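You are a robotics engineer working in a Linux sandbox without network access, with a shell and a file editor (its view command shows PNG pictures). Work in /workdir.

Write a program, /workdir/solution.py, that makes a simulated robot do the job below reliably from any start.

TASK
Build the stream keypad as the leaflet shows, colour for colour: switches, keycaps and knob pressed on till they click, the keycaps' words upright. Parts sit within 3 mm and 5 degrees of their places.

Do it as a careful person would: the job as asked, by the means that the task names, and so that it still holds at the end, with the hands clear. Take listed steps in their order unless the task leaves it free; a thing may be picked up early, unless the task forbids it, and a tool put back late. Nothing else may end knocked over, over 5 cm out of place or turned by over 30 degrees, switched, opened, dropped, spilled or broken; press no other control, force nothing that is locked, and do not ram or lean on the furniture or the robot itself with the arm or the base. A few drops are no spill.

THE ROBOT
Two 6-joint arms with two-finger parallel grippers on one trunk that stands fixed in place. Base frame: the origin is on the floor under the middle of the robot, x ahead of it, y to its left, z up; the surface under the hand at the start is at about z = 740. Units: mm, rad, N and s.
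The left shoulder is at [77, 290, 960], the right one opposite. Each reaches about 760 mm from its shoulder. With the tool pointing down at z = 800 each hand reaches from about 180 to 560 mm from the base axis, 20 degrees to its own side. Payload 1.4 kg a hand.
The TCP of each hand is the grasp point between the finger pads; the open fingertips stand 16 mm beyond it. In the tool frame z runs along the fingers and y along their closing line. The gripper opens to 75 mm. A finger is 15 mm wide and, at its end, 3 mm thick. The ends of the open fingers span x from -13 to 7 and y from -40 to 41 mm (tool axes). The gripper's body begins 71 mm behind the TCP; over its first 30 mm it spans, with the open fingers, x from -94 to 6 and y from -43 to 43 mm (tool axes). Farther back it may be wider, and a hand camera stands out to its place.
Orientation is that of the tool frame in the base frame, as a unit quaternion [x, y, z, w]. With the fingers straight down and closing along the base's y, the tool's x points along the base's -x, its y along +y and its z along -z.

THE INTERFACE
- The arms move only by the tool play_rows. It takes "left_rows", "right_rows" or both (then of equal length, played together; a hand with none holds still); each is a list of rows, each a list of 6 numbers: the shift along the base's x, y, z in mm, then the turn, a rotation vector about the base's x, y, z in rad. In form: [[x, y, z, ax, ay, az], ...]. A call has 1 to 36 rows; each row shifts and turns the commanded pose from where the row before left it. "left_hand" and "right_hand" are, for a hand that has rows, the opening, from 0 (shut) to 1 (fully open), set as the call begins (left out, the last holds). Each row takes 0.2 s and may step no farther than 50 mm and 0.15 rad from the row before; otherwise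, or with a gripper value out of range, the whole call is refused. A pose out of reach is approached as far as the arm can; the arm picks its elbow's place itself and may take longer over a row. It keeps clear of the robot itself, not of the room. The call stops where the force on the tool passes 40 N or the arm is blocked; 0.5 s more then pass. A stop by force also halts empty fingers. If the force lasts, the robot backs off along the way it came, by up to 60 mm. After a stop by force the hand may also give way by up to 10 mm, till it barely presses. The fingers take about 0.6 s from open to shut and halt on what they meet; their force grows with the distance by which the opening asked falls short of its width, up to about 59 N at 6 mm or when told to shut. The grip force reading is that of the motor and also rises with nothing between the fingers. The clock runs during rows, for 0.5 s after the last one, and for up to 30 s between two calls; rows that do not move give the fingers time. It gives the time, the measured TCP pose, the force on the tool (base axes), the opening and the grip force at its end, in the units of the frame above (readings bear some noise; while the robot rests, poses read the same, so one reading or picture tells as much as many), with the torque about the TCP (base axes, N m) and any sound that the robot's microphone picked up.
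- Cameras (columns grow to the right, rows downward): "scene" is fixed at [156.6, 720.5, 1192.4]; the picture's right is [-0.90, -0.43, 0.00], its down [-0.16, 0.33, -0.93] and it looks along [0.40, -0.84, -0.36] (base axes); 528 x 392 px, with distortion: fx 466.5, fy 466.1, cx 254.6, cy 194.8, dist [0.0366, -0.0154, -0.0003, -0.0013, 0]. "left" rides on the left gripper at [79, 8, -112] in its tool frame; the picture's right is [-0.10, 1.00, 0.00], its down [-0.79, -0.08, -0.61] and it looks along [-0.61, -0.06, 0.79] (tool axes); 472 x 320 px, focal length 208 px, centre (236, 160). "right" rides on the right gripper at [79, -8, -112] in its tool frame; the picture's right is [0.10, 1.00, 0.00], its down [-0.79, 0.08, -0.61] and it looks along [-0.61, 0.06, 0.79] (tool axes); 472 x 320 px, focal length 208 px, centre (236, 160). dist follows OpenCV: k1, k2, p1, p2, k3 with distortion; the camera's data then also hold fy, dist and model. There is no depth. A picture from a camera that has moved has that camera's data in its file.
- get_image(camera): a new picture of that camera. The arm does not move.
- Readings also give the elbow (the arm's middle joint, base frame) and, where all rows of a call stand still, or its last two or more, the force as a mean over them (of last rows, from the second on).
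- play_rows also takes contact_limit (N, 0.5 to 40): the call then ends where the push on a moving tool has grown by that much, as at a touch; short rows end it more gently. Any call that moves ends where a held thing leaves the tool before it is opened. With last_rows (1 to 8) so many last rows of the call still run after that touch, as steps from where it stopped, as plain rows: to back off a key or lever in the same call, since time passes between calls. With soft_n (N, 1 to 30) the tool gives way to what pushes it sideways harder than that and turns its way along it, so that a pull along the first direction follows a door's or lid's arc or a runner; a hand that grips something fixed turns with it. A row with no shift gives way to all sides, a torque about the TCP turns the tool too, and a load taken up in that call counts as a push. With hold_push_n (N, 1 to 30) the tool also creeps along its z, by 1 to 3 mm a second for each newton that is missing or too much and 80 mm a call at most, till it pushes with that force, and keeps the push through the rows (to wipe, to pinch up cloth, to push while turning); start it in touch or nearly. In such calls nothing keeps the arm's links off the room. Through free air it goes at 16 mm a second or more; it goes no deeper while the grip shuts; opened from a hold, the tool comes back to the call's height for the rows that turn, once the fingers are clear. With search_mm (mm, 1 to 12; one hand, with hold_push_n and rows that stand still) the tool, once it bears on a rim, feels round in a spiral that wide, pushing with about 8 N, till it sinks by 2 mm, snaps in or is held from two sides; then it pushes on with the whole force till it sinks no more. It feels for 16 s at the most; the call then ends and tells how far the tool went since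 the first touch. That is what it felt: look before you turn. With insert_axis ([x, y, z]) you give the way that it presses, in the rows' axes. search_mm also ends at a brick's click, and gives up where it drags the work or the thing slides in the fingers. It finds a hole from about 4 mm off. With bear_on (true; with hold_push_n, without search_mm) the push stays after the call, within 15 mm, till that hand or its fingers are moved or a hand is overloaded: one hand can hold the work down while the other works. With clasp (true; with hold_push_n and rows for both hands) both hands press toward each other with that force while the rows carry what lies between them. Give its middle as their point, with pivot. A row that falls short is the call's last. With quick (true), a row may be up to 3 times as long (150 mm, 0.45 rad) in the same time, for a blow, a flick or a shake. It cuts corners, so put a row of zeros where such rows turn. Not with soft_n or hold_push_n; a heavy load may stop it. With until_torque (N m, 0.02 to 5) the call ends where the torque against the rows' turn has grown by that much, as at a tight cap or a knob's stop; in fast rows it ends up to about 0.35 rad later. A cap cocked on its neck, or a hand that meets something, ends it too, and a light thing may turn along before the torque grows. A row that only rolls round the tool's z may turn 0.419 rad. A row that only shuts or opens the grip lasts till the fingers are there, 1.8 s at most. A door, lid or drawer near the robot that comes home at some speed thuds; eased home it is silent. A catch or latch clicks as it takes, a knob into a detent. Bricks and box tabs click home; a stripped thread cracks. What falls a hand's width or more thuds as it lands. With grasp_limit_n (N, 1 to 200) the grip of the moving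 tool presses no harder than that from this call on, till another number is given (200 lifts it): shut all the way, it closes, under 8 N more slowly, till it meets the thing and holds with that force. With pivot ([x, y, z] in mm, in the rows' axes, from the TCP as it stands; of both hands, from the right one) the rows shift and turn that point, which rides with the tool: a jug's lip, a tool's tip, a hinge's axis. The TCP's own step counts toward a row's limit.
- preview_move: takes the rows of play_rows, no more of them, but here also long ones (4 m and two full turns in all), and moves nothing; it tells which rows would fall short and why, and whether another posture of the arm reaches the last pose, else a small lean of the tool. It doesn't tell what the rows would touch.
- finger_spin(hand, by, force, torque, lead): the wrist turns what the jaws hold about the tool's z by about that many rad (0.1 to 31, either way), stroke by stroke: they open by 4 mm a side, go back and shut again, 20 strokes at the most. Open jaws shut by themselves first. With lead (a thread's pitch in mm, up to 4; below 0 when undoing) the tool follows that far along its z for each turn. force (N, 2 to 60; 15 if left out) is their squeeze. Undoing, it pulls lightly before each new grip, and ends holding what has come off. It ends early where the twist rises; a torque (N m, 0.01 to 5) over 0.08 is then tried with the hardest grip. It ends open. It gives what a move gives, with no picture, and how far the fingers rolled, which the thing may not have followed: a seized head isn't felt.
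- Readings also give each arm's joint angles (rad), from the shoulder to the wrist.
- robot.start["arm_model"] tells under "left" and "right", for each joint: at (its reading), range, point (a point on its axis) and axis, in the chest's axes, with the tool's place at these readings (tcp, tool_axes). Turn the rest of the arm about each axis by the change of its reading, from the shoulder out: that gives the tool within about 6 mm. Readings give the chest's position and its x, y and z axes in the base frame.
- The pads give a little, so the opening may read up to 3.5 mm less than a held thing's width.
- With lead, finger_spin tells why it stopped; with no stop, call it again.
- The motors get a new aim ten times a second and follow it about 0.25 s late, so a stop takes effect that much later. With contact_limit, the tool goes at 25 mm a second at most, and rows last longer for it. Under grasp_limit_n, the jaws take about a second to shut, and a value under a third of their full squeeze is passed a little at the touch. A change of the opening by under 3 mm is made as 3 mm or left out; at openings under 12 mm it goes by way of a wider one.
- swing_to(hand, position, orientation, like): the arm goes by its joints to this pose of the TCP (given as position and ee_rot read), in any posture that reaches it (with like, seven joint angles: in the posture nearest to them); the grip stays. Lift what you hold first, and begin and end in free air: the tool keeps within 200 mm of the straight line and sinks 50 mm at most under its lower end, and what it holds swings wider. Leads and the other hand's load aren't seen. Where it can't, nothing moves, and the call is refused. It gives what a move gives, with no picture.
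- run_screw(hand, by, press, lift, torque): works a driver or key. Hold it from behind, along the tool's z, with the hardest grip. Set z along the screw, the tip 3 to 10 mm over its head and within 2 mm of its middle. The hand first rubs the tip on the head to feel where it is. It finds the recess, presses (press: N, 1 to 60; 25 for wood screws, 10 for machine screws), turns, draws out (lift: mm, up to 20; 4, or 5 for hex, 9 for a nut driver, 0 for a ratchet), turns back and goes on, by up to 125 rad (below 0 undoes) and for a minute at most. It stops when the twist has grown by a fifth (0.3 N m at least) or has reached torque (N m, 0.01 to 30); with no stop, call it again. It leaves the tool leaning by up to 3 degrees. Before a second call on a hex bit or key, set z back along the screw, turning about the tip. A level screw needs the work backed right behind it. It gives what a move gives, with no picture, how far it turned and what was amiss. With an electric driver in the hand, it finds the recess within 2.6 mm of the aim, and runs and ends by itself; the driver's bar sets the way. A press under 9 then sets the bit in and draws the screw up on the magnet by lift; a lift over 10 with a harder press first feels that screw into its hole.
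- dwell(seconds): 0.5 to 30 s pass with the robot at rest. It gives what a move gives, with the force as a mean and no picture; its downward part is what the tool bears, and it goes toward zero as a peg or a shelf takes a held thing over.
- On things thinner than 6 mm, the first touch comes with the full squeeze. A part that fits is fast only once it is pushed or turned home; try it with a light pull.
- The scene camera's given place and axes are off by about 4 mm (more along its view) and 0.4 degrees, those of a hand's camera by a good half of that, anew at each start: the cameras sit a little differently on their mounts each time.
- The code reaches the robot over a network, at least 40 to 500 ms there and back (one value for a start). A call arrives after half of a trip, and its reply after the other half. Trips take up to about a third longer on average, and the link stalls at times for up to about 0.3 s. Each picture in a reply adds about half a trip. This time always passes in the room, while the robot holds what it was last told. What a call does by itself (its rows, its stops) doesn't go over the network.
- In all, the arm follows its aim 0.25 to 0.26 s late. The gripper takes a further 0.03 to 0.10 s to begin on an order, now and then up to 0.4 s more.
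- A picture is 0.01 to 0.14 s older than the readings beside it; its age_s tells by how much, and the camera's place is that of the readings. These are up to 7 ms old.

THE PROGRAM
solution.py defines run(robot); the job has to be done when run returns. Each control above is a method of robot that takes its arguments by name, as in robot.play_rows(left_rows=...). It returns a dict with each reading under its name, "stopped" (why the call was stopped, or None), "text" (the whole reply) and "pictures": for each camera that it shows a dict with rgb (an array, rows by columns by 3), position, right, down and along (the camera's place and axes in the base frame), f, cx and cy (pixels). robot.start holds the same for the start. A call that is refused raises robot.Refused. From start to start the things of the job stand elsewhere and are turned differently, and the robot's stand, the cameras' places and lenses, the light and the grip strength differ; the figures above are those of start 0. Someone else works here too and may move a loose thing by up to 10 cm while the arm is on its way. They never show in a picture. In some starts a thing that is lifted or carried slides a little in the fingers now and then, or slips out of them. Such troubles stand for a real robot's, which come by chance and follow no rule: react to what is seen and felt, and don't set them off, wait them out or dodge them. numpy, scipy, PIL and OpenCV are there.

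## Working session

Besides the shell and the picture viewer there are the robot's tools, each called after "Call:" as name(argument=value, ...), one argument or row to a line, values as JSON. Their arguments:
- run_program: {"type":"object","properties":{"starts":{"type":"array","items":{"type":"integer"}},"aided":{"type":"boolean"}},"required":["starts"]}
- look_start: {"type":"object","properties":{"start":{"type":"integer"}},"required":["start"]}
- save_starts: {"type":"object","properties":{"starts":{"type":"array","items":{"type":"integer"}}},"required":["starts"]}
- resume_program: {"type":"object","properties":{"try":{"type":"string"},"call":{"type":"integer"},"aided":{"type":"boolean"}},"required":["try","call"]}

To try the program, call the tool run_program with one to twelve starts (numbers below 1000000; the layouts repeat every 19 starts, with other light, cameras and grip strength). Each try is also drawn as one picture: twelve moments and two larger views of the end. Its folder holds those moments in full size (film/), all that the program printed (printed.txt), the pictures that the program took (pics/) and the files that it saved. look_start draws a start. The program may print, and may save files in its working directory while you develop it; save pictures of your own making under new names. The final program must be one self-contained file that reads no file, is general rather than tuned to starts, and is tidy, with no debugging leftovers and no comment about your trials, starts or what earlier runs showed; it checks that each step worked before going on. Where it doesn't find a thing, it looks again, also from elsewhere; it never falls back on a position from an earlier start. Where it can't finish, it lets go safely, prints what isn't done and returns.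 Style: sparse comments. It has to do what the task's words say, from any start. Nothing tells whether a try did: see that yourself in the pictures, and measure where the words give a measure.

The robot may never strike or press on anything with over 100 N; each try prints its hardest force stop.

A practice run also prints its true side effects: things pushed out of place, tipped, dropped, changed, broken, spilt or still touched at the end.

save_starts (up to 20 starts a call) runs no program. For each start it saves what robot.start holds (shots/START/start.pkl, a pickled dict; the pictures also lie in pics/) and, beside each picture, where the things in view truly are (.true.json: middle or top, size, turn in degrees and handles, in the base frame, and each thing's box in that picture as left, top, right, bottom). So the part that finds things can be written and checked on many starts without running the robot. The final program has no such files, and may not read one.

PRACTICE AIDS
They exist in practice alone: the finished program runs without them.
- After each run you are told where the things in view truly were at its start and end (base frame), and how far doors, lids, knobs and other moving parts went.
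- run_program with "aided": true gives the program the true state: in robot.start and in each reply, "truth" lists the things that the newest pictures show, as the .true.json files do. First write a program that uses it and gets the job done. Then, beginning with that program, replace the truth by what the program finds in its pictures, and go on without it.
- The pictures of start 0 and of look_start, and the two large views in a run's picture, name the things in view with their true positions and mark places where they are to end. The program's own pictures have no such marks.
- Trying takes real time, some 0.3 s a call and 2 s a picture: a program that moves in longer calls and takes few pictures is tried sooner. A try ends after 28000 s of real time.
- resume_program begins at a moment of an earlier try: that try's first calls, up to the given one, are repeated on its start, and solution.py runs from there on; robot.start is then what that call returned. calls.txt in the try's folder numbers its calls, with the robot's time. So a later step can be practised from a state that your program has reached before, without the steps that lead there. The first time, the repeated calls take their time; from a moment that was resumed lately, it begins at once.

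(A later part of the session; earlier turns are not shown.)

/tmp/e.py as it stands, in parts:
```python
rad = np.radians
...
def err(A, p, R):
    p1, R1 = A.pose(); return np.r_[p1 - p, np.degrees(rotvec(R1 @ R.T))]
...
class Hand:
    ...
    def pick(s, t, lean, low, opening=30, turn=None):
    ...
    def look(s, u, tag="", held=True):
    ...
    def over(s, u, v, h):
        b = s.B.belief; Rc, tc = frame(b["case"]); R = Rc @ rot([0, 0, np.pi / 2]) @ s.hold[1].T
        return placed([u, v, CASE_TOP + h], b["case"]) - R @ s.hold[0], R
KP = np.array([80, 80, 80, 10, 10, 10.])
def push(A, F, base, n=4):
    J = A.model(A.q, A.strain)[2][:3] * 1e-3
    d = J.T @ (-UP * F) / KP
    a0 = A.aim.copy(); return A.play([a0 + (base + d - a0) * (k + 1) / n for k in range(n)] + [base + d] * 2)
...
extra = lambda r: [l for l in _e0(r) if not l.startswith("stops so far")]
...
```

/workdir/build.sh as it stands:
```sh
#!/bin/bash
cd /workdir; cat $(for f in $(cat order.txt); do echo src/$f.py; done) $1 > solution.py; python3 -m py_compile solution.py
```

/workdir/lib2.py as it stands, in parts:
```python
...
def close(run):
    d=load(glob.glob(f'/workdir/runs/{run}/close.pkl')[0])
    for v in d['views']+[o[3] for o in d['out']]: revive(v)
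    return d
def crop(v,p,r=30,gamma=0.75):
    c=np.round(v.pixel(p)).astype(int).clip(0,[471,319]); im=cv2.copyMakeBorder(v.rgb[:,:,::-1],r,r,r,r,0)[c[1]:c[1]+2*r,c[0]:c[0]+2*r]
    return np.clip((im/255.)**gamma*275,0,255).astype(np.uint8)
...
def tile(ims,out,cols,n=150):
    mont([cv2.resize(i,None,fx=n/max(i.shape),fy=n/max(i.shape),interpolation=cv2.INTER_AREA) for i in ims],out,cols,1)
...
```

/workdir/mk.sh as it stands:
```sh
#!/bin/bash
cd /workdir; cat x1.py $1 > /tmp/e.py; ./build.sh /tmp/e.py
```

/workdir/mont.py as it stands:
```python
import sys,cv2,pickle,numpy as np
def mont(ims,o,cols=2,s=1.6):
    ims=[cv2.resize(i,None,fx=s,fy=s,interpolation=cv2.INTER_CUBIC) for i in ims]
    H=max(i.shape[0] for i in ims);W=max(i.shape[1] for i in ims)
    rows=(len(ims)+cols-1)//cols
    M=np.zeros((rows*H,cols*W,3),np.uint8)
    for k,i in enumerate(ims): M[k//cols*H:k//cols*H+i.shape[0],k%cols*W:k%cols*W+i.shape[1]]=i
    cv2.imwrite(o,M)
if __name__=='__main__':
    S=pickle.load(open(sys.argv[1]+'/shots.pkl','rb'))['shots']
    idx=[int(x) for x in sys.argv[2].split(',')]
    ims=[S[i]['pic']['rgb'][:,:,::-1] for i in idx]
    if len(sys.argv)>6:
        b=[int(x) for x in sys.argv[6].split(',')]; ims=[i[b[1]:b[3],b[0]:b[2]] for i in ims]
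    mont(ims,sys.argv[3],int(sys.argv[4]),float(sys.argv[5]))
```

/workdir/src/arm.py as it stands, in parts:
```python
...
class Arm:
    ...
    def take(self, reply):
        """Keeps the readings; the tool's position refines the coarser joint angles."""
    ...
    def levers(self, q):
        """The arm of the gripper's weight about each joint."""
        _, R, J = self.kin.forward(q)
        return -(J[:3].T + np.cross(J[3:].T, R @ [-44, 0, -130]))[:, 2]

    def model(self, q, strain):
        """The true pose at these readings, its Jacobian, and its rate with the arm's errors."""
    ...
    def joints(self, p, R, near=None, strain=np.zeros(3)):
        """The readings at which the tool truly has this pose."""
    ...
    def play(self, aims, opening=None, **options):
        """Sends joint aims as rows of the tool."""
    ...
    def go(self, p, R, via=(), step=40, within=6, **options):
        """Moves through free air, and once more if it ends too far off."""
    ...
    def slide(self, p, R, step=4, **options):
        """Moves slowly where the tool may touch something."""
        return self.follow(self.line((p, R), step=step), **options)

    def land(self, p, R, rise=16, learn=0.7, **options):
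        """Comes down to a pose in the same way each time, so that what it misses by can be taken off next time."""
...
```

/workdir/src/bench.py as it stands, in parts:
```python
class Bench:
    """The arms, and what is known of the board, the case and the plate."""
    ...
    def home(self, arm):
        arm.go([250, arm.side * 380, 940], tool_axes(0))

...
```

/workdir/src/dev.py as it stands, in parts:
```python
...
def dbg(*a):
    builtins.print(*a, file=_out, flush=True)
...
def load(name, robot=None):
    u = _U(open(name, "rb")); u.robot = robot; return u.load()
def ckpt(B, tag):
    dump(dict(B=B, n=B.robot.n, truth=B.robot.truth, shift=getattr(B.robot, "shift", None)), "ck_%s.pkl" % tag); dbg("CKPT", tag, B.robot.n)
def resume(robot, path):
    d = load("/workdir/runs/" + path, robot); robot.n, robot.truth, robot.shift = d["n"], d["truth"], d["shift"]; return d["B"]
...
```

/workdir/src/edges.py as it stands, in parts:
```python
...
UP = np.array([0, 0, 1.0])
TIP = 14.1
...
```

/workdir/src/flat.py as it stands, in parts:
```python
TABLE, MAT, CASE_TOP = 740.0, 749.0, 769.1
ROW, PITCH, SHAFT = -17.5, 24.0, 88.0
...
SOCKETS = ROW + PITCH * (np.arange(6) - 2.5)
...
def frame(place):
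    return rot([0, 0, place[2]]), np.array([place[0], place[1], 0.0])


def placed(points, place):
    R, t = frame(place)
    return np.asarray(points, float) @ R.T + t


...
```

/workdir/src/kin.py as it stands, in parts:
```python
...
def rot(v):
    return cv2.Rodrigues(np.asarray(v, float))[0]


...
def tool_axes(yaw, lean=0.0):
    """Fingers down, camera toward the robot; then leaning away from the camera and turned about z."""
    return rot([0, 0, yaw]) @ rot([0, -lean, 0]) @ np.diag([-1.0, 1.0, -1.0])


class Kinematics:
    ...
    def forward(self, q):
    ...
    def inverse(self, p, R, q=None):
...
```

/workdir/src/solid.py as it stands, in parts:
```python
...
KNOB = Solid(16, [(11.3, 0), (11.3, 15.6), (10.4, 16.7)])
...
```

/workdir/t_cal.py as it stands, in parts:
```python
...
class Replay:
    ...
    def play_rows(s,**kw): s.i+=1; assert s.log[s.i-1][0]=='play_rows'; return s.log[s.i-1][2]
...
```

```bash
cd /workdir && cat > e14.py <<'EOF'
def land2(A, q, side, rise=0.04, centre=0.8, learn=0.7, ease=(0.45, 0.12, 0)):
    band = A.FRICTION + A.LOADED * np.abs(A.levers(q)); s = np.sign(side)
    top = q - np.eye(6)[1] * rise
    lead0 = np.sign(top + side - A.q); aims = [top + side + lead0 * band + A.bias] * 2
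    hold1 = np.ones(6); hold1[1] = 0
    for k in ease: aims.append(top + side * k - s * band + A.bias)
    aims.append(aims[-1])
    base = q - s * band * (1 - centre) + A.bias
    for k in (0.6, 0.3, 0.1, 0): aims.append(base + np.eye(6)[1] * (band[1] - rise * k))
    A.play(aims); A.lead = np.eye(6)[1]
    e = A.q - q; A.bias = np.clip(A.bias - learn * e, -0.04, 0.04)
    return e
def main(robot):
    Bench.things = things
    B = resume(robot, "023_start4/ck_s3.pkl"); A = B.H.A; rng = np.random.default_rng(0)
    R = tool_axes(0, rad(20)); p = np.array([480, 60, 830.0])
    A.go(p, R); q = A.joints(p, R, strain=-np.ones(3) * 0.008); J = A.model(q, A.strain)[2]
    def report(tag, E):
        E = np.array(E); X = E @ J[:3].T; X = X - np.outer(X[:, 2] / J[2, 1], J[:3, 1]); d = J[:2, 3] / np.linalg.norm(J[:2, 3])
        dbg(tag, "joint sd", (E[2:].std(0) * 1e3).round(1), "\n   radial", (X[:, :2] @ d).round(1), "\n   tang  ", (X[:, :2] @ [-d[1], d[0]]).round(1), "\n   z     ", (E @ J[2]).round(1))
    def shake(): A.go(p + rng.normal(0, 8, 3) + 15 * UP, R, within=50)
    E = []
    for i in range(9): shake(); A.land(p, R, learn=0.7 if i < 2 else 0.2); E.append(A.q - q)
    report("land", E)
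    for side, centre in (([15, 0, 25, -30, 25, 30], 0.8), ([15, 0, -25, 30, 25, 30], 0.8), ([15, 0, 25, -30, 25, 30], 0.0), ([25, 0, 45, -55, 40, 40], 0.8)):
        E = []
        for i in range(9): shake(); E.append(land2(A, q, np.array(side) / 1e3, centre=centre, learn=0.7 if i < 2 else 0.2))
        report(str((side, centre)), E)
EOF
./mk.sh e14.py
```

```text
(no output)
```

Call:
resume_program(
  try="023_start4",
  call=167,
  aided=true,
)

```text
start 4: the program ran to its end; ended at 400 s after 91 calls; force stops 0; side effects: none; picture: runs/029_start4/film.png
truly, at the start (base frame, mm): keypad case middle [527.0, 30.0, 766.0], turned -90.0 degrees; switch plate middle [617.0, 30.0, 759.0], turned -90.0 degrees; keypad switch middle [439.0, -204.0, 757.0], turned -138.0 degrees; stream keycap middle [267.0, 13.0, 745.0], turned -77.0 degrees; keypad switch middle [349.0, 193.0, 748.0], turned 176.0 degrees; stream keycap middle [367.0, -178.0, 754.0], turned -142.0 degrees; keypad switch middle [292.0, 58.0, 748.0], turned 21.0 degrees; stream keycap middle [383.0, 257.0, 754.0], turned 34.0 degrees; keypad switch middle [271.0, -122.0, 748.0], turned -12.0 degrees; stream keycap middle [377.0, -222.0, 754.0], turned -45.0 degrees; keypad switch middle [484.0, 234.0, 757.0], turned -130.0 degrees; stream keycap middle [306.0, 131.0, 745.0], turned 69.0 degrees; keypad switch middle [309.0, -56.0, 748.0], turned -164.0 degrees; stream keycap middle [262.0, 151.0, 745.0], turned 0.0 degrees; volume knob middle [482.0, -189.0, 757.0], turned -52.0 degrees; keypad work board middle [522.0, 30.0, 748.0], turned -90.0 degrees
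truly, at the end (base frame, mm): keypad case middle [527.0, 30.0, 766.0], turned -90.0 degrees; switch plate middle [528.0, 47.0, 771.0], turned -90.0 degrees; keypad switch middle [439.0, -204.0, 757.0], turned -139.0 degrees; stream keycap middle [267.0, 13.0, 745.0], turned -77.0 degrees; keypad switch middle [349.0, 193.0, 748.0], turned 176.0 degrees; stream keycap middle [367.0, -178.0, 754.0], turned -142.0 degrees; keypad switch middle [292.0, 58.0, 748.0], turned 21.0 degrees; stream keycap middle [383.0, 257.0, 754.0], turned 34.0 degrees; keypad switch middle [271.0, -122.0, 748.0], turned -12.0 degrees; stream keycap middle [377.0, -222.0, 754.0], turned -45.0 degrees; keypad switch middle [527.0, 11.0, 777.0], turned -90.0 degrees; stream keycap middle [306.0, 131.0, 745.0], turned 69.0 degrees; keypad switch middle [309.0, -56.0, 748.0], turned -164.0 degrees; stream keycap middle [262.0, 151.0, 745.0], turned 0.0 degrees; volume knob middle [482.0, -189.0, 757.0], turned -52.0 degrees; keypad work board middle [522.0, 30.0, 748.0], turned -90.0 degrees
```

```bash
cd /workdir && cat runs/029_start4/out.txt | cut -c1-300; cat runs/029_start4/printed.txt | tail -20
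```

```text
land joint sd [0.7 2.2 3.7 3.1 1.1 1.9] 
   radial [-0.3  0.3  0.4 -0.1 -0.4  0.4  0.4 -0.9 -0.1] 
   tang   [-0.6 -0.9  0.7  0.2 -0.2  0.4  0.7  0.2  0.4] 
   z      [-1.5 -0.8 -0.5 -0.8 -0.6 -1.5 -1.8 -1.1 -0.8]
([15, 0, 25, -30, 25, 30], 0.8) joint sd [0.9 3.4 2.1 1.7 1.2 2.3] 
   radial [ 0.4  0.9 -0.6  0.1  0.3  0.1 -1.2 -0.  -1. ] 
   tang   [ 0.1 -0.1  0.7  0.9 -0.5 -0.   0.1  0.2  0.2] 
   z      [-3.4 -2.4  1.   2.   0.2  1.4 -0.1 -0.1 -2. ]
([15, 0, -25, 30, 25, 30], 0.8) joint sd [0.9 3.5 5.  2.6 1.2 1.5] 
   radial [-0.3 -0.8  1.   0.7 -0.4  0.1 -0.7 -0.3 -1.1] 
   tang   [-0.4  0.1 -0.  -0.6  0.6 -0.1 -0.3 -0.4  0.1] 
   z      [-0.4 -0.2 -0.8  0.2  3.4  0.2  3.9  1.3 -1.3]
([15, 0, 25, -30, 25, 30], 0.0) joint sd [0.6 3.6 4.5 3.7 1.3 1.2] 
   radial [-1.1 -0.8  0.1  0.5  0.5  0.4  0.1  0.  -0.9] 
   tang   [-0.6 -0.5 -0.4  0.3  0.3 -0.6  0.2  0.1  0.3] 
   z      [-0.1  2.2 -1.3 -2.   1.  -2.2 -1.1 -0.   1.1]
([25, 0, 45, -55, 40, 40], 0.8) joint sd [1.2 2.8 4.3 2.4 1.3 2.3] 
   radial [-0.2 -0.1  0.9 -0.9  0.1  0.1  0.5 -0.9 -1.3] 
   tang   [ 0.1 -0.3 -0.2 -0.3 -1.6 -0.4  0.   1.1 -0.7] 
   z      [-1.7 -1.1 -0.7 -0.3 -0.8  2.3 -1.1 -1.9  1.7]
```

```bash
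cd /workdir && cat > e13.py <<'EOF'
def main(robot):
    Bench.things = things
    B = resume(robot, "026_start4/ck_cap.pkl"); A = B.H.A; u = SOCKETS[4]; H = B.H
    for i in range(3): A.land(*H.over(u, 0, 21), learn=0.6); H.look(u, "hover")
    for i in range(5):
        A.land(*H.over(u, 0.4, 12), learn=0, rise=20); H.look(u, "on")
        if H.world[0][2] < CASE_TOP + 14.5: break
    base = A.aim.copy()
    for F in (3, 6, 9, 12, 16, 19):
        push(A, F, base); H.look(u, "F%d" % F)
        if extra(A.reply): break
    ckpt(B, "on")
    for F in (0, -6, -9, -12, -15):
        push(A, F, base); H.look(u, "F%d" % F)
        if H.world[0][2] > CASE_TOP + 17: break
EOF
./mk.sh e13.py
```

```text
(no output)
```

Call:
resume_program(
  try="026_start4",
  call=193,
  aided=true,
)

```text
start 4: the program ran to its end; ended at 299 s after 30 calls; force stops 0; side effects: keypad key4 is still touched; picture: runs/030_start4/film.png
truly, at the start (base frame, mm): keypad case middle [527.0, 30.0, 766.0], turned -90.0 degrees; switch plate middle [617.0, 30.0, 759.0], turned -90.0 degrees; keypad switch middle [439.0, -204.0, 757.0], turned -138.0 degrees; stream keycap middle [267.0, 13.0, 745.0], turned -77.0 degrees; keypad switch middle [349.0, 193.0, 748.0], turned 176.0 degrees; stream keycap middle [367.0, -178.0, 754.0], turned -142.0 degrees; keypad switch middle [292.0, 58.0, 748.0], turned 21.0 degrees; stream keycap middle [383.0, 257.0, 754.0], turned 34.0 degrees; keypad switch middle [271.0, -122.0, 748.0], turned -12.0 degrees; stream keycap middle [377.0, -222.0, 754.0], turned -45.0 degrees; keypad switch middle [484.0, 234.0, 757.0], turned -130.0 degrees; stream keycap middle [306.0, 131.0, 745.0], turned 69.0 degrees; keypad switch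 middle [309.0, -56.0, 748.0], turned -164.0 degrees; stream keycap middle [262.0, 151.0, 745.0], turned 0.0 degrees; volume knob middle [482.0, -189.0, 757.0], turned -52.0 degrees; keypad work board middle [522.0, 30.0, 748.0], turned -90.0 degrees
truly, at the end (base frame, mm): keypad case middle [532.0, 27.0, 766.0], turned -89.0 degrees; switch plate middle [531.0, 45.0, 771.0], turned -89.0 degrees; keypad switch middle [439.0, -204.0, 757.0], turned -139.0 degrees; stream keycap middle [267.0, 13.0, 745.0], turned -77.0 degrees; keypad switch middle [349.0, 193.0, 748.0], turned 176.0 degrees; stream keycap middle [367.0, -178.0, 754.0], turned -142.0 degrees; keypad switch middle [292.0, 58.0, 748.0], turned 21.0 degrees; stream keycap middle [383.0, 257.0, 754.0], turned 34.0 degrees; keypad switch middle [271.0, -122.0, 748.0], turned -12.0 degrees; stream keycap middle [377.0, -222.0, 754.0], turned -45.0 degrees; keypad switch middle [554.0, -6.0, 815.0], turned -90.0 degrees; stream keycap middle [553.0, -6.0, 825.0], turned 90.0 degrees; keypad switch middle [309.0, -56.0, 748.0], turned -164.0 degrees; stream keycap middle [262.0, 151.0, 745.0], turned 0.0 degrees; volume knob middle [482.0, -189.0, 757.0], turned -52.0 degrees; keypad work board middle [522.0, 30.0, 748.0], turned -90.0 degrees
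```

```bash
cd /workdir && cat runs/030_start4/out.txt | grep -v "^right\|^chest" | cut -c1-250; cat runs/030_start4/printed.txt | tail -20
```

```text
hover    off [ 0.1  -0.2  20.48] [ 0.1  0.1 -0. ] (194, 167) F [ 0.5 -0.4  1.4] w 16.8 ([527.0, 11.0, 795.0], 90.0, 0, [790.0, 801.0]) [] 
hover    off [-0.94  0.56 21.6 ] [-0.4  0.1  0. ] (194, 166) F [-0.9 -0.2  1.2] w 16.8 ([527.0, 12.0, 796.0], 90.0, 0, [791.0, 802.0]) [] 
hover    off [ 1.    0.9  21.16] [ 0.4 -0.2  0.1] (193, 163) F [-0.3 -0.7  1.4] w 16.8 ([528.0, 10.0, 796.0], 90.0, 1, [790.0, 801.0]) [] 
on       off [ 0.18  0.62 13.43] [0.1 0.1 0.1] (188, 161) F [ 0.2 -0.5  1.8] w 16.8 ([528.0, 11.0, 788.0], 90.0, 0, [783.0, 794.0]) [] 
F3       off [ 0.22  0.75 13.19] [ 0.1  0.1 -0.1] (188, 162) F [-4.4  2.4  5.5] w 16.8 ([528.0, 11.0, 788.0], 90.0, 0, [782.0, 793.0]) [] 
F6       off [ 0.19  0.76 13.12] [ 0.2 -0.  -0.1] (187, 163) F [-3.6  1.5  9.2] w 16.8 ([528.0, 11.0, 788.0], 90.0, 0, [782.0, 793.0]) [] 
F9       off [ 0.17  0.76 13.05] [ 0.2 -0.1 -0.1] (187, 167) F [-2.   0.4 12.5] w 16.8 ([528.0, 11.0, 788.0], 90.0, 1, [782.0, 793.0]) [] 
F12      off [ 0.12  0.78 12.96] [ 0.2 -0.1 -0.1] (187, 164) F [ 1.  -1.8 16.4] w 16.8 ([528.0, 11.0, 788.0], 90.0, 1, [782.0, 793.0]) [] 
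F16      off [ 0.17  0.75 12.89] [ 0.3 -0.1 -0.1] (187, 167) F [-1.3  0.3 18.4] w 16.8 ([528.0, 11.0, 788.0], 90.0, 1, [782.0, 793.0]) [] 
F19      off [-0.18  0.34 11.91] [ 0.2 -0.1 -0.1] (185, 163) F [-1.6  0.1 21.6] w 16.8 ([527.0, 11.0, 787.0], 90.0, 1, [781.0, 792.0]) ['heard: snap'] 
CKPT on 213
F0       off [-0.25  0.35 11.95] [ 0.1 -0.2 -0.2] (185, 162) F [-0.2 -0.6  6. ] w 16.8 ([527.0, 11.0, 787.0], 89.0, 2, [781.0, 793.0]) [] 
F-6      off [-0.06  0.25 12.09] [-0.  -0.2 -0.2] (185, 161) F [-4.3  2.  -2.2] w 16.8 ([527.0, 11.0, 787.0], 90.0, 2, [781.0, 793.0]) [] 
F-9      off [-0.01  0.27 12.21] [-0.  -0.2 -0.2] (185, 160) F [-2.5  1.2 -5. ] w 16.8 ([527.0, 11.0, 787.0], 90.0, 2, [781.0, 793.0]) [] 
F-12     off [ 0.05  0.52 12.63] [-0.1 -0.3 -0.2] (185, 143) F [-2.7  1.3 -7.5] w 16.8 ([527.0, 11.0, 787.0], 90.0, 3, [781.0, 793.0]) [] 
F-15     off [16.84 26.36 50.2 ] [ 6.2 -4.3  0. ] (179, 17) F [-0.1 -0.  -1.3] w 16.8 ([553.0, -6.0, 825.0], 90.0, 10, [817.0, 832.0]) ['heard: pop'] 
```

```bash
cd /workdir && cat > e14.py <<'EOF'
def main(robot):
    Bench.things = things
    B = resume(robot, "023_start4/ck_s3.pkl"); A = B.H.A; lean = rad(23)
    Rc, tc = frame(B.belief["case"]); R = Rc @ rot([0, 0, np.pi / 2]) @ tool_axes(0, lean)
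    tgt = lambda h: placed([SOCKETS[4], -0.5, CASE_TOP + 16.7 + h], B.belief["case"]) - R @ [5.9, 0, TIP + 1]
    def touch():
        A.go(tgt(25), R, opening=0)
        for i in range(2): A.land(tgt(6), R)
        A.land(tgt(0), R, learn=0); return A.aim.copy()
    def state(tag):
        lag = A.kin.forward(A.aim)[0] - A.kin.forward(A.q)[0]
        dbg(tag, err(A, tgt(0), R).round(1), A.force.round(1), "lag", lag.round(0), round(np.linalg.norm(lag)), ((A.aim - A.q) * 1e3).round(0), (A.reply["stopped"] or "")[:60])
        return not A.reply["stopped"]
    for side in (0.0, 0.15, 0.3):
        base = touch(); J = A.model(A.q, A.strain)[2][:3] * 1e-3; out = -np.r_[J[:2, 3], 0]; out /= np.linalg.norm(out)
        for F in (10, 18, 21, 24, 27, 30, 33, 36):
            d = J.T @ (F * (side * out - UP)) / KP; a0 = A.aim.copy()
            A.play([a0 + (base + d - a0) * (k + 1) / 3 for k in range(3)] + [base + d] * 3)
            if not state("side %.2f F %d" % (side, F)): break
        A.play([base] * 2)
    base = touch()
    for n in range(3):
        r = robot.play_rows(left_rows=[[0] * 6] * 20, hold_push_n=30, insert_axis=[0, 0, -1], bear_on=True); A.take(r); state("hold"); dbg(extra(r), r["time"])
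EOF
./mk.sh e14.py
```

```text
(no output)
```

Call:
resume_program(
  try="023_start4",
  call=167,
  aided=true,
)

```text
start 4: the program ran to its end; ended at 312 s after 40 calls; force stops 0; side effects: keypad switch4 is still touched; picture: runs/031_start4/film.png
truly, at the start (base frame, mm): keypad case middle [527.0, 30.0, 766.0], turned -90.0 degrees; switch plate middle [617.0, 30.0, 759.0], turned -90.0 degrees; keypad switch middle [439.0, -204.0, 757.0], turned -138.0 degrees; stream keycap middle [267.0, 13.0, 745.0], turned -77.0 degrees; keypad switch middle [349.0, 193.0, 748.0], turned 176.0 degrees; stream keycap middle [367.0, -178.0, 754.0], turned -142.0 degrees; keypad switch middle [292.0, 58.0, 748.0], turned 21.0 degrees; stream keycap middle [383.0, 257.0, 754.0], turned 34.0 degrees; keypad switch middle [271.0, -122.0, 748.0], turned -12.0 degrees; stream keycap middle [377.0, -222.0, 754.0], turned -45.0 degrees; keypad switch middle [484.0, 234.0, 757.0], turned -130.0 degrees; stream keycap middle [306.0, 131.0, 745.0], turned 69.0 degrees; keypad switch middle [309.0, -56.0, 748.0], turned -164.0 degrees; stream keycap middle [262.0, 151.0, 745.0], turned 0.0 degrees; volume knob middle [482.0, -189.0, 757.0], turned -52.0 degrees; keypad work board middle [522.0, 30.0, 748.0], turned -90.0 degrees
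truly, at the end (base frame, mm): keypad case middle [528.0, 29.0, 766.0], turned -90.0 degrees; switch plate middle [528.0, 47.0, 771.0], turned -90.0 degrees; keypad switch middle [440.0, -204.0, 757.0], turned -138.0 degrees; stream keycap middle [267.0, 13.0, 745.0], turned -77.0 degrees; keypad switch middle [349.0, 193.0, 748.0], turned 176.0 degrees; stream keycap middle [368.0, -178.0, 754.0], turned -142.0 degrees; keypad switch middle [292.0, 58.0, 748.0], turned 21.0 degrees; stream keycap middle [384.0, 257.0, 754.0], turned 34.0 degrees; keypad switch middle [271.0, -122.0, 748.0], turned -12.0 degrees; stream keycap middle [378.0, -222.0, 754.0], turned -45.0 degrees; keypad switch middle [528.0, 10.0, 777.0], turned -90.0 degrees; stream keycap middle [306.0, 131.0, 745.0], turned 69.0 degrees; keypad switch middle [309.0, -56.0, 748.0], turned -164.0 degrees; stream keycap middle [262.0, 151.0, 745.0], turned 0.0 degrees; volume knob middle [483.0, -189.0, 757.0], turned -52.0 degrees; keypad work board middle [523.0, 30.0, 748.0], turned -90.0 degrees
```

```bash
cd /workdir && cat runs/031_start4/out.txt | cut -c1-300; cat runs/031_start4/printed.txt | tail -20
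```

```text
side 0.00 F 10 [-1.8  0.3 -2.9  0.3  0.4 -0.2] [-1.3 -0.  13.2] lag [-26.  17. -47.] 56 [ -7.  74.  33.  30. -20.  -5.] 
side 0.00 F 18 [-2.8  1.  -4.6  0.6  0.9 -0.2] [-2.3  0.7 22. ] lag [-51.  30. -77.] 97 [ -8. 118.  74.  54. -30.  -4.] 
side 0.00 F 21 [-4.3  1.7 -6.5  0.9  1.3 -0.3] [-2.9  0.8 24.6] lag [-60.  35. -86.] 111 [ -8. 134.  86.  62. -34.  -2.] 
side 0.00 F 24 [-0.8 -0.8 -1.   0.3  0.8 -0.1] [-2.9  1.2 26.4] lag [0. 0. 0.] 0 [0. 0. 0. 0. 0. 0.] stopped in row 6 (left hand): the arm was blocked (hand on s
side 0.15 F 10 [ 0.3  0.5 -1.8  0.2  0.3 -0.2] [ 0.1 -0.3 14.2] lag [-17.  10. -45.] 49 [ -6.  69.  35. -11. -20.  -1.] 
side 0.15 F 18 [-0.6  0.9 -3.4  0.3  0.6 -0.3] [-2.   0.5 22.1] lag [-35.  19. -75.] 85 [ -5. 118.  58.  -4. -28.   4.] 
side 0.15 F 21 [-0.9  0.7 -4.2  0.4  0.8 -0.4] [-3.3  0.8 24.2] lag [-43.  23. -85.] 98 [ -5. 130.  80. -11. -31.   5.] 
side 0.15 F 24 [-1.7  1.2 -5.4  0.5  1.  -0.4] [-5.1  2.5 26.9] lag [-50.  27. -95.] 110 [ -5. 148.  87.  -8. -35.   7.] 
side 0.15 F 27 [ 0.8 -0.6 -0.   0.2  0.5 -0.4] [-1.   0.6  4.9] lag [0. 0. 0.] 0 [0. 0. 0. 0. 0. 0.] stopped in row 4 (left hand): the arm was blocked (hand on s
side 0.30 F 10 [ 1.  -1.7 -1.1 -0.1 -0.2 -0.1] [-2.7  1.1 12. ] lag [-11.   7. -42.] 43 [ -7.  64.  33. -34. -22.  -1.] 
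side 0.30 F 18 [ 0.7 -1.6 -2.4 -0.2 -0.  -0.3] [-5.2  2.8 20.3] lag [-22.  11. -70.] 75 [ -6. 111.  53. -52. -29.   6.] 
side 0.30 F 21 [ 0.6 -1.7 -2.9 -0.1  0.  -0.4] [-4.6  1.9 24.6] lag [-27.  14. -81.] 86 [ -6. 128.  63. -60. -33.  10.] 
side 0.30 F 24 [ 0.5 -1.7 -3.9 -0.   0.2 -0.5] [-5.7  2.1 27.3] lag [-32.  16. -91.] 97 [ -6. 140.  79. -73. -37.  12.] 
side 0.30 F 27 [ 1.6 -2.4  0.7 -0.  -0.1 -0.6] [-6.8  3.5 29.3] lag [0. 0. 0.] 0 [0. 0. 0. 0. 0. 0.] stopped in row 6 (left hand): the arm was blocked (hand on s
hold [ 0.2 -0.8 -3.6  0.4 -0.1 -0.9] [-5.8  1.5 19.7] lag [ 1.  4. -5.] 7 [-9.  6.  6. -3. -5.  3.] 
[] 304.0
hold [-0.1 -1.4  0.1  0.6 -0.1 -1.5] [-14.2   6.6  29.5] lag [ 1.  5. -9.] 10 [-11.  10.  13. -13.  -5.  12.] stopped in row 17 (left hand): the arm was blocked (hand on 
['stopped in row 17 (left hand): the arm was blocked (hand on something outside); the commanded pose is now the measured one'] 307.8
hold [ 0.2 -1.9 -3.2  0.5 -0.5 -1.9] [-4.4  1.6 17.4] lag [ 0.  5. -5.] 8 [-12.  15. -12.  15.  -6.  19.] 
[] 312.4
```

```bash
cd /workdir && cat lib2.py | head -60; ls v pics | head -60
```

```text
import pickle,sys,glob,json,os,io,time
_cwd=os.getcwd(); os.chdir('/tmp')
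for f in open('/workdir/order.txt').read().split(): exec(compile(open(f'/workdir/src/{f}.py').read(),f'/workdir/src/{f}.py','exec'))
os.chdir(_cwd)
from mont import mont
dbg=print
def revive(v):
    v.image=v.rgb.astype(np.float32); return v
def close(run):
    d=load(glob.glob(f'/workdir/runs/{run}/close.pkl')[0])
    for v in d['views']+[o[3] for o in d['out']]: revive(v)
    return d
def crop(v,p,r=30,gamma=0.75):
    c=np.round(v.pixel(p)).astype(int).clip(0,[471,319]); im=cv2.copyMakeBorder(v.rgb[:,:,::-1],r,r,r,r,0)[c[1]:c[1]+2*r,c[0]:c[0]+2*r]
    return np.clip((im/255.)**gamma*275,0,255).astype(np.uint8)
def show(P,s=5):
    im=P.image
    a=cv2.resize(np.clip((im[:,:,::-1]/255)**.75*275,0,255).astype(np.uint8),None,fx=s,fy=s,interpolation=cv2.INTER_CUBIC)
    px=((P.view.pixel(P.solid.points@P.R.T+P.p)-P.low+.5)*s-.5)
    b=a.copy()
    for k in P.solid.showing((P.view.at-P.p)@P.R):
        q=np.round(px[P.solid.faces[k]]*8).astype(np.int32); mk=np.zeros(a.shape[:2],np.uint8); cv2.fillConvexPoly(mk,q,255,shift=3); b[mk>0]=a[mk>0]
        cv2.polylines(b,[q],True,(255,0,255),1,cv2.LINE_AA,3)
    return b
def tile(ims,out,cols,n=150):
    mont([cv2.resize(i,None,fx=n/max(i.shape),fy=n/max(i.shape),interpolation=cv2.INTER_AREA) for i in ims],out,cols,1)
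KIND={'keypad switch':SWITCH,'stream keycap':KEYCAP,'volume knob':KNOB}
def overlay(B,v,s=2,rows=230):
    im=cv2.resize(v.rgb[:rows,:,::-1],None,fx=s,fy=s,interpolation=cv2.INTER_CUBIC)
    for name,edges,pixels,normal,weight,seen in v.found:
        px=v.pixel(placed(edges[:,:3],B.belief[name])); miss=np.abs(((px-pixels)*normal).sum(1))
        for p,m,w,sn in zip(px,miss,weight,seen):
            if sn: cv2.circle(im,tuple(int(x) for x in np.round(((p+.5)*s-.5)*8)),9,(0,255,0) if m<.8 and w>0 else (0,0,255),-1,cv2.LINE_AA,3)
    return im
pics:

v:
a.png
b.png
k.png
m0.png
m1.png
n.png
s.png
```

```bash
cd /workdir && cat > t1.py <<'EOF'
from lib2 import *
ims=[]
for s in (0,4,7,10):
    d=close(f'012_start{s}')
    print([ (o[0] if not isinstance(o[0],dict) else o[0]['name'], len(o)) for o in d['out'][:2]])
    for o in d['out']:
        t=o[0]
        if t['name']=='volume knob':
            print(s,t['yaw'],t['centre'], o[1], o[2])
            ims.append(crop(o[3],o[1],28))
tile(ims,'v/a.png',4,330)
EOF
python3 t1.py; ls runs/0{04,05,06,07,08}*/ -d
```

```text
[('stream keycap', 4), ('stream keycap', 4)]
0 -178.0 [367.0, -153.0, 748.0] [ 359.67 -157.58  748.  ] -3.120476093155669
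0 -178.0 [367.0, -153.0, 748.0] [ 359.67 -157.58  748.  ] -3.120476093155669
[('stream keycap', 4), ('stream keycap', 4)]
4 -52.0 [482.0, -189.0, 757.0] [ 480.57 -193.2   757.  ] -0.9294155670670864
4 -52.0 [482.0, -189.0, 757.0] [ 480.57 -193.2   757.  ] -0.9294155670670864
[('stream keycap', 4), ('stream keycap', 4)]
7 -70.0 [425.0, -71.0, 748.0] [427.6  -75.61 748.  ] -1.2482815702655046
7 -70.0 [425.0, -71.0, 748.0] [427.6  -75.61 748.  ] -1.2482815702655046
[('keypad switch', 4), ('keypad switch', 4)]
10 -63.0 [456.0, -86.0, 757.0] [462.24 -79.08 757.  ] -1.0833582572414617
10 -63.0 [456.0, -86.0, 757.0] [462.24 -79.08 757.  ] -1.0833582572414617
runs/004_start0/
runs/005_start4/
runs/006_start3/
runs/006_start9/
runs/007_start3/
runs/008_start0/
```

View /workdir/v/a.png

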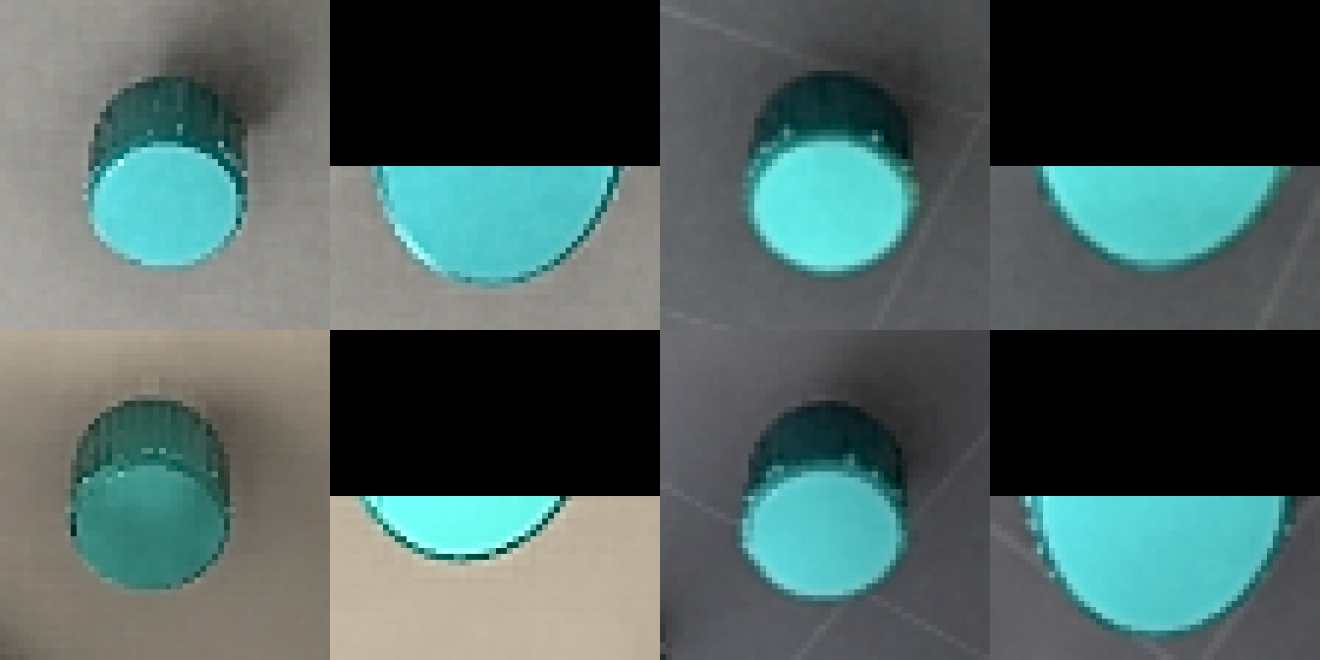

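```bash
cd /workdir && cat > e15.py <<'EOF'
def main(robot):
    Bench.things = things
    B = resume(robot, "023_start4/ck_s3.pkl"); L, A = B.arms; u = SHAFT; lean = rad(20)
    B.home(L)
    H = B.H = Hand(B, A, KNOB, "volume knob")
    t = dict(centre=[482, -189, 757], yaw=0, foot_top_z=[749])
    A.go([440, -190, 860], tool_axes(0, lean), opening=40); B.look(A, (8, 5, 3, 2))
    H.pick(t, lean, 6.0, opening=40, turn=0)
    A.go(*H.over(u, 0, 40)); H.look(u, "above"); assert A.width > 10
    for i in range(3): A.land(*H.over(u, 0, 19), learn=0.6); H.look(u, "hover")
    ckpt(B, "knob")
    for du, dv in ((0, 3), (0, 2), (0, 1), (0, 0), (0, -1), (0, -2), (0, -3), (3, 0), (2, 0), (1, 0), (-1, 0), (-2, 0), (-3, 0), (0, 0)):
        A.land(*H.over(u + du, dv, 9), learn=0, rise=18); H.look(u, "%d,%d" % (du, dv))
    A.slide(*H.over(u, 0, 0)); H.look(u, "down")
    base = A.aim.copy()
    for F in (3, 6, 9, 12, 15, 18, 21, 24):
        push(A, F, base); H.look(u, "F%d" % F)
        if extra(A.reply): break
EOF
./mk.sh e15.py
```

```text
(no output)
```

Call:
resume_program(
  try="023_start4",
  call=167,
  aided=true,
)

```text
start 4: the program ran to its end; ended at 320 s after 67 calls; force stops 0; side effects: keypad knob is still touched; picture: runs/032_start4/film.png
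truly, at the start (base frame, mm): keypad case middle [527.0, 30.0, 766.0], turned -90.0 degrees; switch plate middle [617.0, 30.0, 759.0], turned -90.0 degrees; keypad switch middle [439.0, -204.0, 757.0], turned -138.0 degrees; stream keycap middle [267.0, 13.0, 745.0], turned -77.0 degrees; keypad switch middle [349.0, 193.0, 748.0], turned 176.0 degrees; stream keycap middle [367.0, -178.0, 754.0], turned -142.0 degrees; keypad switch middle [292.0, 58.0, 748.0], turned 21.0 degrees; stream keycap middle [383.0, 257.0, 754.0], turned 34.0 degrees; keypad switch middle [271.0, -122.0, 748.0], turned -12.0 degrees; stream keycap middle [377.0, -222.0, 754.0], turned -45.0 degrees; keypad switch middle [484.0, 234.0, 757.0], turned -130.0 degrees; stream keycap middle [306.0, 131.0, 745.0], turned 69.0 degrees; keypad switch middle [309.0, -56.0, 748.0], turned -164.0 degrees; stream keycap middle [262.0, 151.0, 745.0], turned 0.0 degrees; volume knob middle [482.0, -189.0, 757.0], turned -52.0 degrees; keypad work board middle [522.0, 30.0, 748.0], turned -90.0 degrees
truly, at the end (base frame, mm): keypad case middle [528.0, 30.0, 766.0], turned -90.0 degrees; switch plate middle [528.0, 47.0, 771.0], turned -90.0 degrees; stream keycap middle [267.0, 13.0, 745.0], turned -77.0 degrees; keypad switch middle [349.0, 193.0, 748.0], turned 176.0 degrees; stream keycap middle [383.0, 257.0, 754.0], turned 34.0 degrees; keypad switch middle [271.0, -122.0, 748.0], turned -12.0 degrees; keypad switch middle [528.0, 11.0, 777.0], turned -90.0 degrees; stream keycap middle [306.0, 131.0, 745.0], turned 69.0 degrees; stream keycap middle [262.0, 151.0, 745.0], turned 0.0 degrees; volume knob middle [528.0, -61.0, 791.0], turned -62.0 degrees; keypad work board middle [522.0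, 30.0, 748.0], turned -90.0 degrees; keypad leaflet middle [808.0, 10.0, 873.0], turned -92.0 degrees; teal t-shirt middle [552.0, 470.0, 751.0], its own corners (two of the hem, then the upper outer ends) [[395.0, 424.0, 749.0], [395.0, 516.0, 750.0], [497.0, 570.0, 750.0], [497.0, 369.0, 750.0]], the middle of its top edge [369.0, 470.0, 742.0], 28% lying open
```

```bash
cd /workdir && cat runs/032_start4/out.txt | cut -c1-200; cat runs/032_start4/printed.txt | tail -20
```

```text
at part [ 1.15  0.4   0.53  0.14 -0.42 -0.23]
gripped 21.2 [ 3.98 -0.24 21.58] [-1.49  0.39 -4.76] [-0.25  0.5   2.73]
above    off [ 1.58  0.13 37.16] [-0.  -0.3  0.4] (164, 128) F [-6.  -3.6 -0.8] w 21.2 ([527.0, -60.0, 814.0], -62.0, 0, [806.0, 823.0]) [] 
hover    off [ 1.01  0.59 17.67] [-0.  -0.2  0.3] (152, 124) F [-0.2  1.4  1.6] w 21.2 ([528.0, -59.0, 795.0], -62.0, 0, [786.0, 803.0]) [] 
hover    off [ 0.85 -0.35 17.78] [-0.1 -0.1  0.2] (154, 133) F [0.1 0.4 1.4] w 21.2 ([527.0, -59.0, 795.0], -62.0, 0, [786.0, 803.0]) [] 
hover    off [-0.57  0.68 19.72] [-0.   0.2 -0.1] (156, 130) F [0.4 0.3 1.8] w 21.2 ([528.0, -58.0, 797.0], -63.0, 0, [788.0, 805.0]) [] 
CKPT knob 188
0,3      off [ 0.64  2.56 14.28] [-0.4 -0.5  0.2] (147, 124) F [-0.1  0.4  6.3] w 21.2 ([530.0, -59.0, 791.0], -62.0, 1, [783.0, 800.0]) [] 
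0,2      off [ 0.44  1.23 13.24] [-0.4 -0.2  0.2] (151, 125) F [2.  1.9 7.3] w 21.2 ([529.0, -59.0, 790.0], -62.0, 1, [782.0, 799.0]) [] 
0,1      off [-0.09  0.34 12.19] [-0.   0.   0.2] (150, 126) F [-2.5 -0.3  3.6] w 21.2 ([528.0, -58.0, 789.0], -62.0, 0, [781.0, 798.0]) [] 
0,0      off [ 0.04  0.48 12.34] [0.1 0.1 0. ] (151, 125) F [-1.4 -0.4  5.1] w 21.2 ([528.0, -58.0, 790.0], -62.0, 0, [781.0, 798.0]) [] 
0,-1     off [-0.06 -0.1   8.44] [0.1 0.1 0.2] (145, 128) F [-0.2  1.7  1.5] w 21.2 ([527.0, -58.0, 786.0], -62.0, 0, [777.0, 794.0]) [] 
0,-2     off [ 1.19 -3.56 14.05] [-0.3 -0.2  0.3] (153, 135) F [-4.2 -1.1  4.8] w 21.2 ([524.0, -60.0, 791.0], -62.0, 0, [783.0, 800.0]) [] 
0,-3     off [ 2.08 -3.55 13.89] [-0.3 -0.2  0.1] (152, 136) F [0.9 1.1 6.9] w 21.2 ([524.0, -60.0, 791.0], -62.0, 0, [783.0, 800.0]) [] 
3,0      off [ 4.84 -0.62 13.78] [-0.2 -0.1  0.3] (146, 123) F [-0.2  0.7  5.3] w 21.2 ([527.0, -63.0, 791.0], -62.0, 0, [783.0, 800.0]) [] 
2,0      off [ 3.72 -0.11 13.69] [-0.2 -0.   0.3] (148, 127) F [0.5 1.2 5.7] w 21.2 ([527.0, -62.0, 791.0], -62.0, 0, [783.0, 800.0]) [] 
1,0      off [ 3.28  0.04 13.63] [-0.2 -0.1  0.1] (146, 123) F [-0.1  0.9  6.4] w 21.2 ([527.0, -62.0, 791.0], -62.0, 0, [783.0, 800.0]) [] 
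-1,0     off [ 0.34  0.89 12.28] [-0.2  0.3  0.4] (151, 125) F [0.4 0.3 4.2] w 21.2 ([528.0, -59.0, 790.0], -62.0, 1, [781.0, 799.0]) [] 
-2,0     off [-0.26  0.13  6.68] [-0.2  0.1  0.1] (144, 121) F [-0.1  0.6  0.8] w 21.2 ([528.0, -58.0, 785.0], -62.0, 0, [776.0, 793.0]) [] 
-3,0     off [-0.21  0.12 11.38] [-0.3 -0.1  0.2] (149, 127) F [0.4 1.1 6.6] w 21.2 ([528.0, -58.0, 789.0], -62.0, 0, [781.0, 798.0]) [] 
0,0      off [ 3.11  0.48 13.43] [-0.4 -0.1  0.2] (146, 124) F [-0.9 -0.6  6.8] w 21.2 ([528.0, -62.0, 791.0], -62.0, 0, [783.0, 800.0]) [] 
down     off [ 3.1   0.56 13.44] [-0.  -0.3  0.2] (147, 124) F [ 0.4  1.1 11. ] w 21.2 ([528.0, -61.0, 791.0], -62.0, 0, [783.0, 800.0]) [] 
F3       off [ 3.06  0.59 13.47] [ 0.2 -0.3  0.2] (147, 124) F [ 0.  -0.2 12.8] w 21.2 ([528.0, -61.0, 791.0], -62.0, 1, [783.0, 800.0]) [] 
F6       off [ 3.06  0.65 13.45] [ 0.3 -0.3  0.2] (146, 123) F [-2.2 -1.4 14.4] w 21.2 ([528.0, -61.0, 791.0], -62.0, 1, [783.0, 800.0]) [] 
F9       off [ 2.99  0.68 13.46] [ 0.4 -0.3  0.1] (147, 124) F [-0.6 -0.5 18.2] w 21.2 ([528.0, -61.0, 791.0], -62.0, 1, [783.0, 800.0]) [] 
F12      off [ 3.05  0.72 13.47] [ 0.4 -0.3  0.2] (146, 120) F [-2.6 -1.2 20.1] w 21.2 ([528.0, -61.0, 791.0], -62.0, 1, [783.0, 800.0]) [] 
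F15      off [ 3.01  0.78 13.45] [ 0.4 -0.4  0.1] (146, 122) F [-1.5 -0.6 23. ] w 21.2 ([528.0, -61.0, 791.0], -62.0, 1, [783.0, 800.0]) [] 
F18      off [ 3.03  1.02 13.34] [ 0.5 -0.4  0.1] (146, 121) F [-4.4 -2.5 25. ] w 21.2 ([528.0, -61.0, 791.0], -62.0, 0, [783.0, 800.0]) [] 
F21      off [ 4.73 -1.59  9.05] [-0.2 -0.8  0.1] (140, 33) F [-3.7 -2.4 26.9] w 21.2 ([528.0, -61.0, 791.0], -62.0, 0, [783.0, 800.0]) [] 
F24      off [ 3.96  3.91 18.5 ] [ 1.1 -0.5 -0.1] (144, 6) F [-2.7 -1.8 29.2] w 21.2 ([528.0, -61.0, 791.0], -62.0, 0, [783.0, 800.0]) ['stopped in row 6 (right hand): the arm was blocked; the command
```

```bash
cd /workdir && cat > t2.py <<'EOF'
from lib2 import *
d=load('runs/032_start4/ck_knob.pkl'); B=d['B']; A=B.H.A
L=pickle.load(open('runs/032_start4/log.pkl','rb'))['log'][188-167:]
p,R,_=A.kin.forward(A.aim); aim=A.aim
print(((A.aim-A.q)*1e3).round(0), A.bias*1e3)
for n,kw,r in L[:30]:
    if n!='play_rows': continue
    for row in kw['right_rows']: p=p+row[:3]; R=rot(row[3:])@R
    aim,_=A.kin.inverse(p,R,aim); A.take(r)
    print(((aim-A.q)*1e3).round(0), (p-A.kin.forward(A.q)[0]).round(1), r['right_force'], len(kw['right_rows']))
EOF
python3 t2.py
```

```text
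Traceback (most recent call last):
  File "/workdir/t2.py", line 2, in <module>
    d=load('runs/032_start4/ck_knob.pkl'); B=d['B']; A=B.H.A
  File "/workdir/src/dev.py", line 31, in load
    u = _U(open(name, "rb")); u.robot = robot; return u.load()
                                                      ~~~~~~^^
  File "/workdir/src/dev.py", line 28, in persistent_load
    def persistent_load(s, k): return s.robot if k[0] == "robot" else globals()[k[1]]
                                                                      ~~~~~~~~~^^^^^^
KeyError: 'Hand'
```

```bash
cd /workdir && sed -i 's/^from lib2 import \*/import lib2\nlib2.Hand=type("Hand",(),{})\nfrom lib2 import */' t2.py && python3 t2.py
```

```text
[ -2.  12.  27.  -8.   1. -11.] [  4.9  -16.41  11.94   6.48   9.16   1.42]
[ -3.  10.  52. -41.  -4.  -6.] [ -6.3  -4.6 -18.2] [-0.1, 0.4, 6.3] 11
[ -2.  14.  42. -31.   1.  -8.] [ -6.   -5.1 -17.6] [2.0, 1.9, 7.3] 11
[ -3.  20.  25. -14.   1.  -6.] [ -5.7  -5.3 -16.4] [-2.5, -0.3, 3.6] 12
[ -1.  18.  28. -13.   3.  -9.] [ -6.8  -5.5 -16.4] [-1.4, -0.4, 5.1] 12
[-1. 12. 24. -3.  3. -7.] [ -7.   -5.4 -12.7] [-0.2, 1.7, 1.5] 12
[ -1.  21.  28. -23.   3.  -6.] [ -5.2  -4.3 -17.6] [-4.2, -1.1, 4.8] 12
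[  1.  19.  33. -27.   1.  -5.] [ -6.1  -3.5 -18. ] [0.9, 1.1, 6.9] 12
[  1.  23.  27. -20.   3.  -1.] [ -6.1  -3.4 -18.1] [-0.2, 0.7, 5.3] 12
[  2.  21.  28. -20.   4.  -4.] [ -6.2  -3.5 -17.4] [0.5, 1.2, 5.7] 12
[  2.  19.  32. -24.   3.  -2.] [ -6.5  -3.1 -17.8] [-0.1, 0.9, 6.4] 12
[  4.  18.  29. -14.  10.  -1.] [ -7.6  -3.8 -16.6] [0.4, 0.3, 4.2] 12
[ 2. 12. 21. -3.  6. -5.] [ -6.7  -3.7 -11.4] [-0.1, 0.6, 0.8] 12
[  4.  14.  31. -19.   5.  -3.] [ -6.7  -2.4 -14.9] [0.4, 1.1, 6.6] 12
[  4.  15.  39. -28.   5.  -2.] [ -7.2  -2.5 -17.4] [-0.9, -0.6, 6.8] 12
[ 13.  31.  44. -46.  15.  21.] [ -8.6   0.7 -26.1] [0.4, 1.1, 11.0] 6
```

```bash
cd /workdir && cat > e14.py <<'EOF'
def main(robot):
    Bench.things = things
    B = resume(robot, "032_start4/ck_knob.pkl"); H = B.H; A = H.A
    for i in range(16):
        A.land(*H.over(SHAFT, 0, 30), learn=0, rise=18)
        if i % 2: dbg(((A.aim - A.q) * 1e3).round(0), err(A, *H.over(SHAFT, 0, 30)))
    for row in ([0, 0.04, 0, 0, 0, 0], [0, -0.004, 0, 0, 0, 0], [0, 0, 0, 0, 0, 0.0004], [0, 0, 0, 0, 0, -0.00004]):
        for i in range(4): robot.play_rows(right_rows=[row] * 36)
        robot.play_rows(right_rows=[[-x * 144 for x in row]])
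        for i in range(2): A.land(*H.over(SHAFT, 0, 30), learn=0, rise=18); dbg(row, ((A.aim - A.q) * 1e3).round(0), err(A, *H.over(SHAFT, 0, 30)))
EOF
./mk.sh e14.py
```

```text
(no output)
```

Call:
resume_program(
  try="032_start4",
  call=188,
  aided=true,
)

```text
start 4: the program ran to its end; ended at 458 s after 44 calls; force stops 0; side effects: keypad knob is still touched; keypad knob does not stay where it was left; picture: runs/033_start4/film.png
truly, at the start (base frame, mm): keypad case middle [527.0, 30.0, 766.0], turned -90.0 degrees; switch plate middle [617.0, 30.0, 759.0], turned -90.0 degrees; keypad switch middle [439.0, -204.0, 757.0], turned -138.0 degrees; stream keycap middle [267.0, 13.0, 745.0], turned -77.0 degrees; keypad switch middle [349.0, 193.0, 748.0], turned 176.0 degrees; stream keycap middle [367.0, -178.0, 754.0], turned -142.0 degrees; keypad switch middle [292.0, 58.0, 748.0], turned 21.0 degrees; stream keycap middle [383.0, 257.0, 754.0], turned 34.0 degrees; keypad switch middle [271.0, -122.0, 748.0], turned -12.0 degrees; stream keycap middle [377.0, -222.0, 754.0], turned -45.0 degrees; keypad switch middle [484.0, 234.0, 757.0], turned -130.0 degrees; stream keycap middle [306.0, 131.0, 745.0], turned 69.0 degrees; keypad switch middle [309.0, -56.0, 748.0], turned -164.0 degrees; stream keycap middle [262.0, 151.0, 745.0], turned 0.0 degrees; volume knob middle [482.0, -189.0, 757.0], turned -52.0 degrees; keypad work board middle [522.0, 30.0, 748.0], turned -90.0 degrees
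truly, at the end (base frame, mm): keypad case middle [527.0, 30.0, 766.0], turned -90.0 degrees; switch plate middle [528.0, 47.0, 771.0], turned -90.0 degrees; stream keycap middle [267.0, 13.0, 745.0], turned -77.0 degrees; keypad switch middle [349.0, 193.0, 748.0], turned 176.0 degrees; stream keycap middle [383.0, 257.0, 754.0], turned 34.0 degrees; keypad switch middle [271.0, -122.0, 748.0], turned -12.0 degrees; keypad switch middle [527.0, 11.0, 777.0], turned -90.0 degrees; stream keycap middle [306.0, 131.0, 745.0], turned 69.0 degrees; stream keycap middle [262.0, 151.0, 745.0], turned 0.0 degrees; volume knob middle [529.0, -65.0, 805.0], turned -62.0 degrees; keypad work board middle [522.0, 30.0, 748.0], turned -90.0 degrees; keypad leaflet middle [808.0, 10.0, 873.0], turned -92.0 degrees; teal t-shirt middle [552.0, 470.0, 751.0], its own corners (two of the hem, then the upper outer ends) [[395.0, 424.0, 749.0], [395.0, 516.0, 750.0], [497.0, 570.0, 750.0], [497.0, 369.0, 750.0]], the middle of its top edge [369.0, 470.0, 742.0], 28% lying open
```

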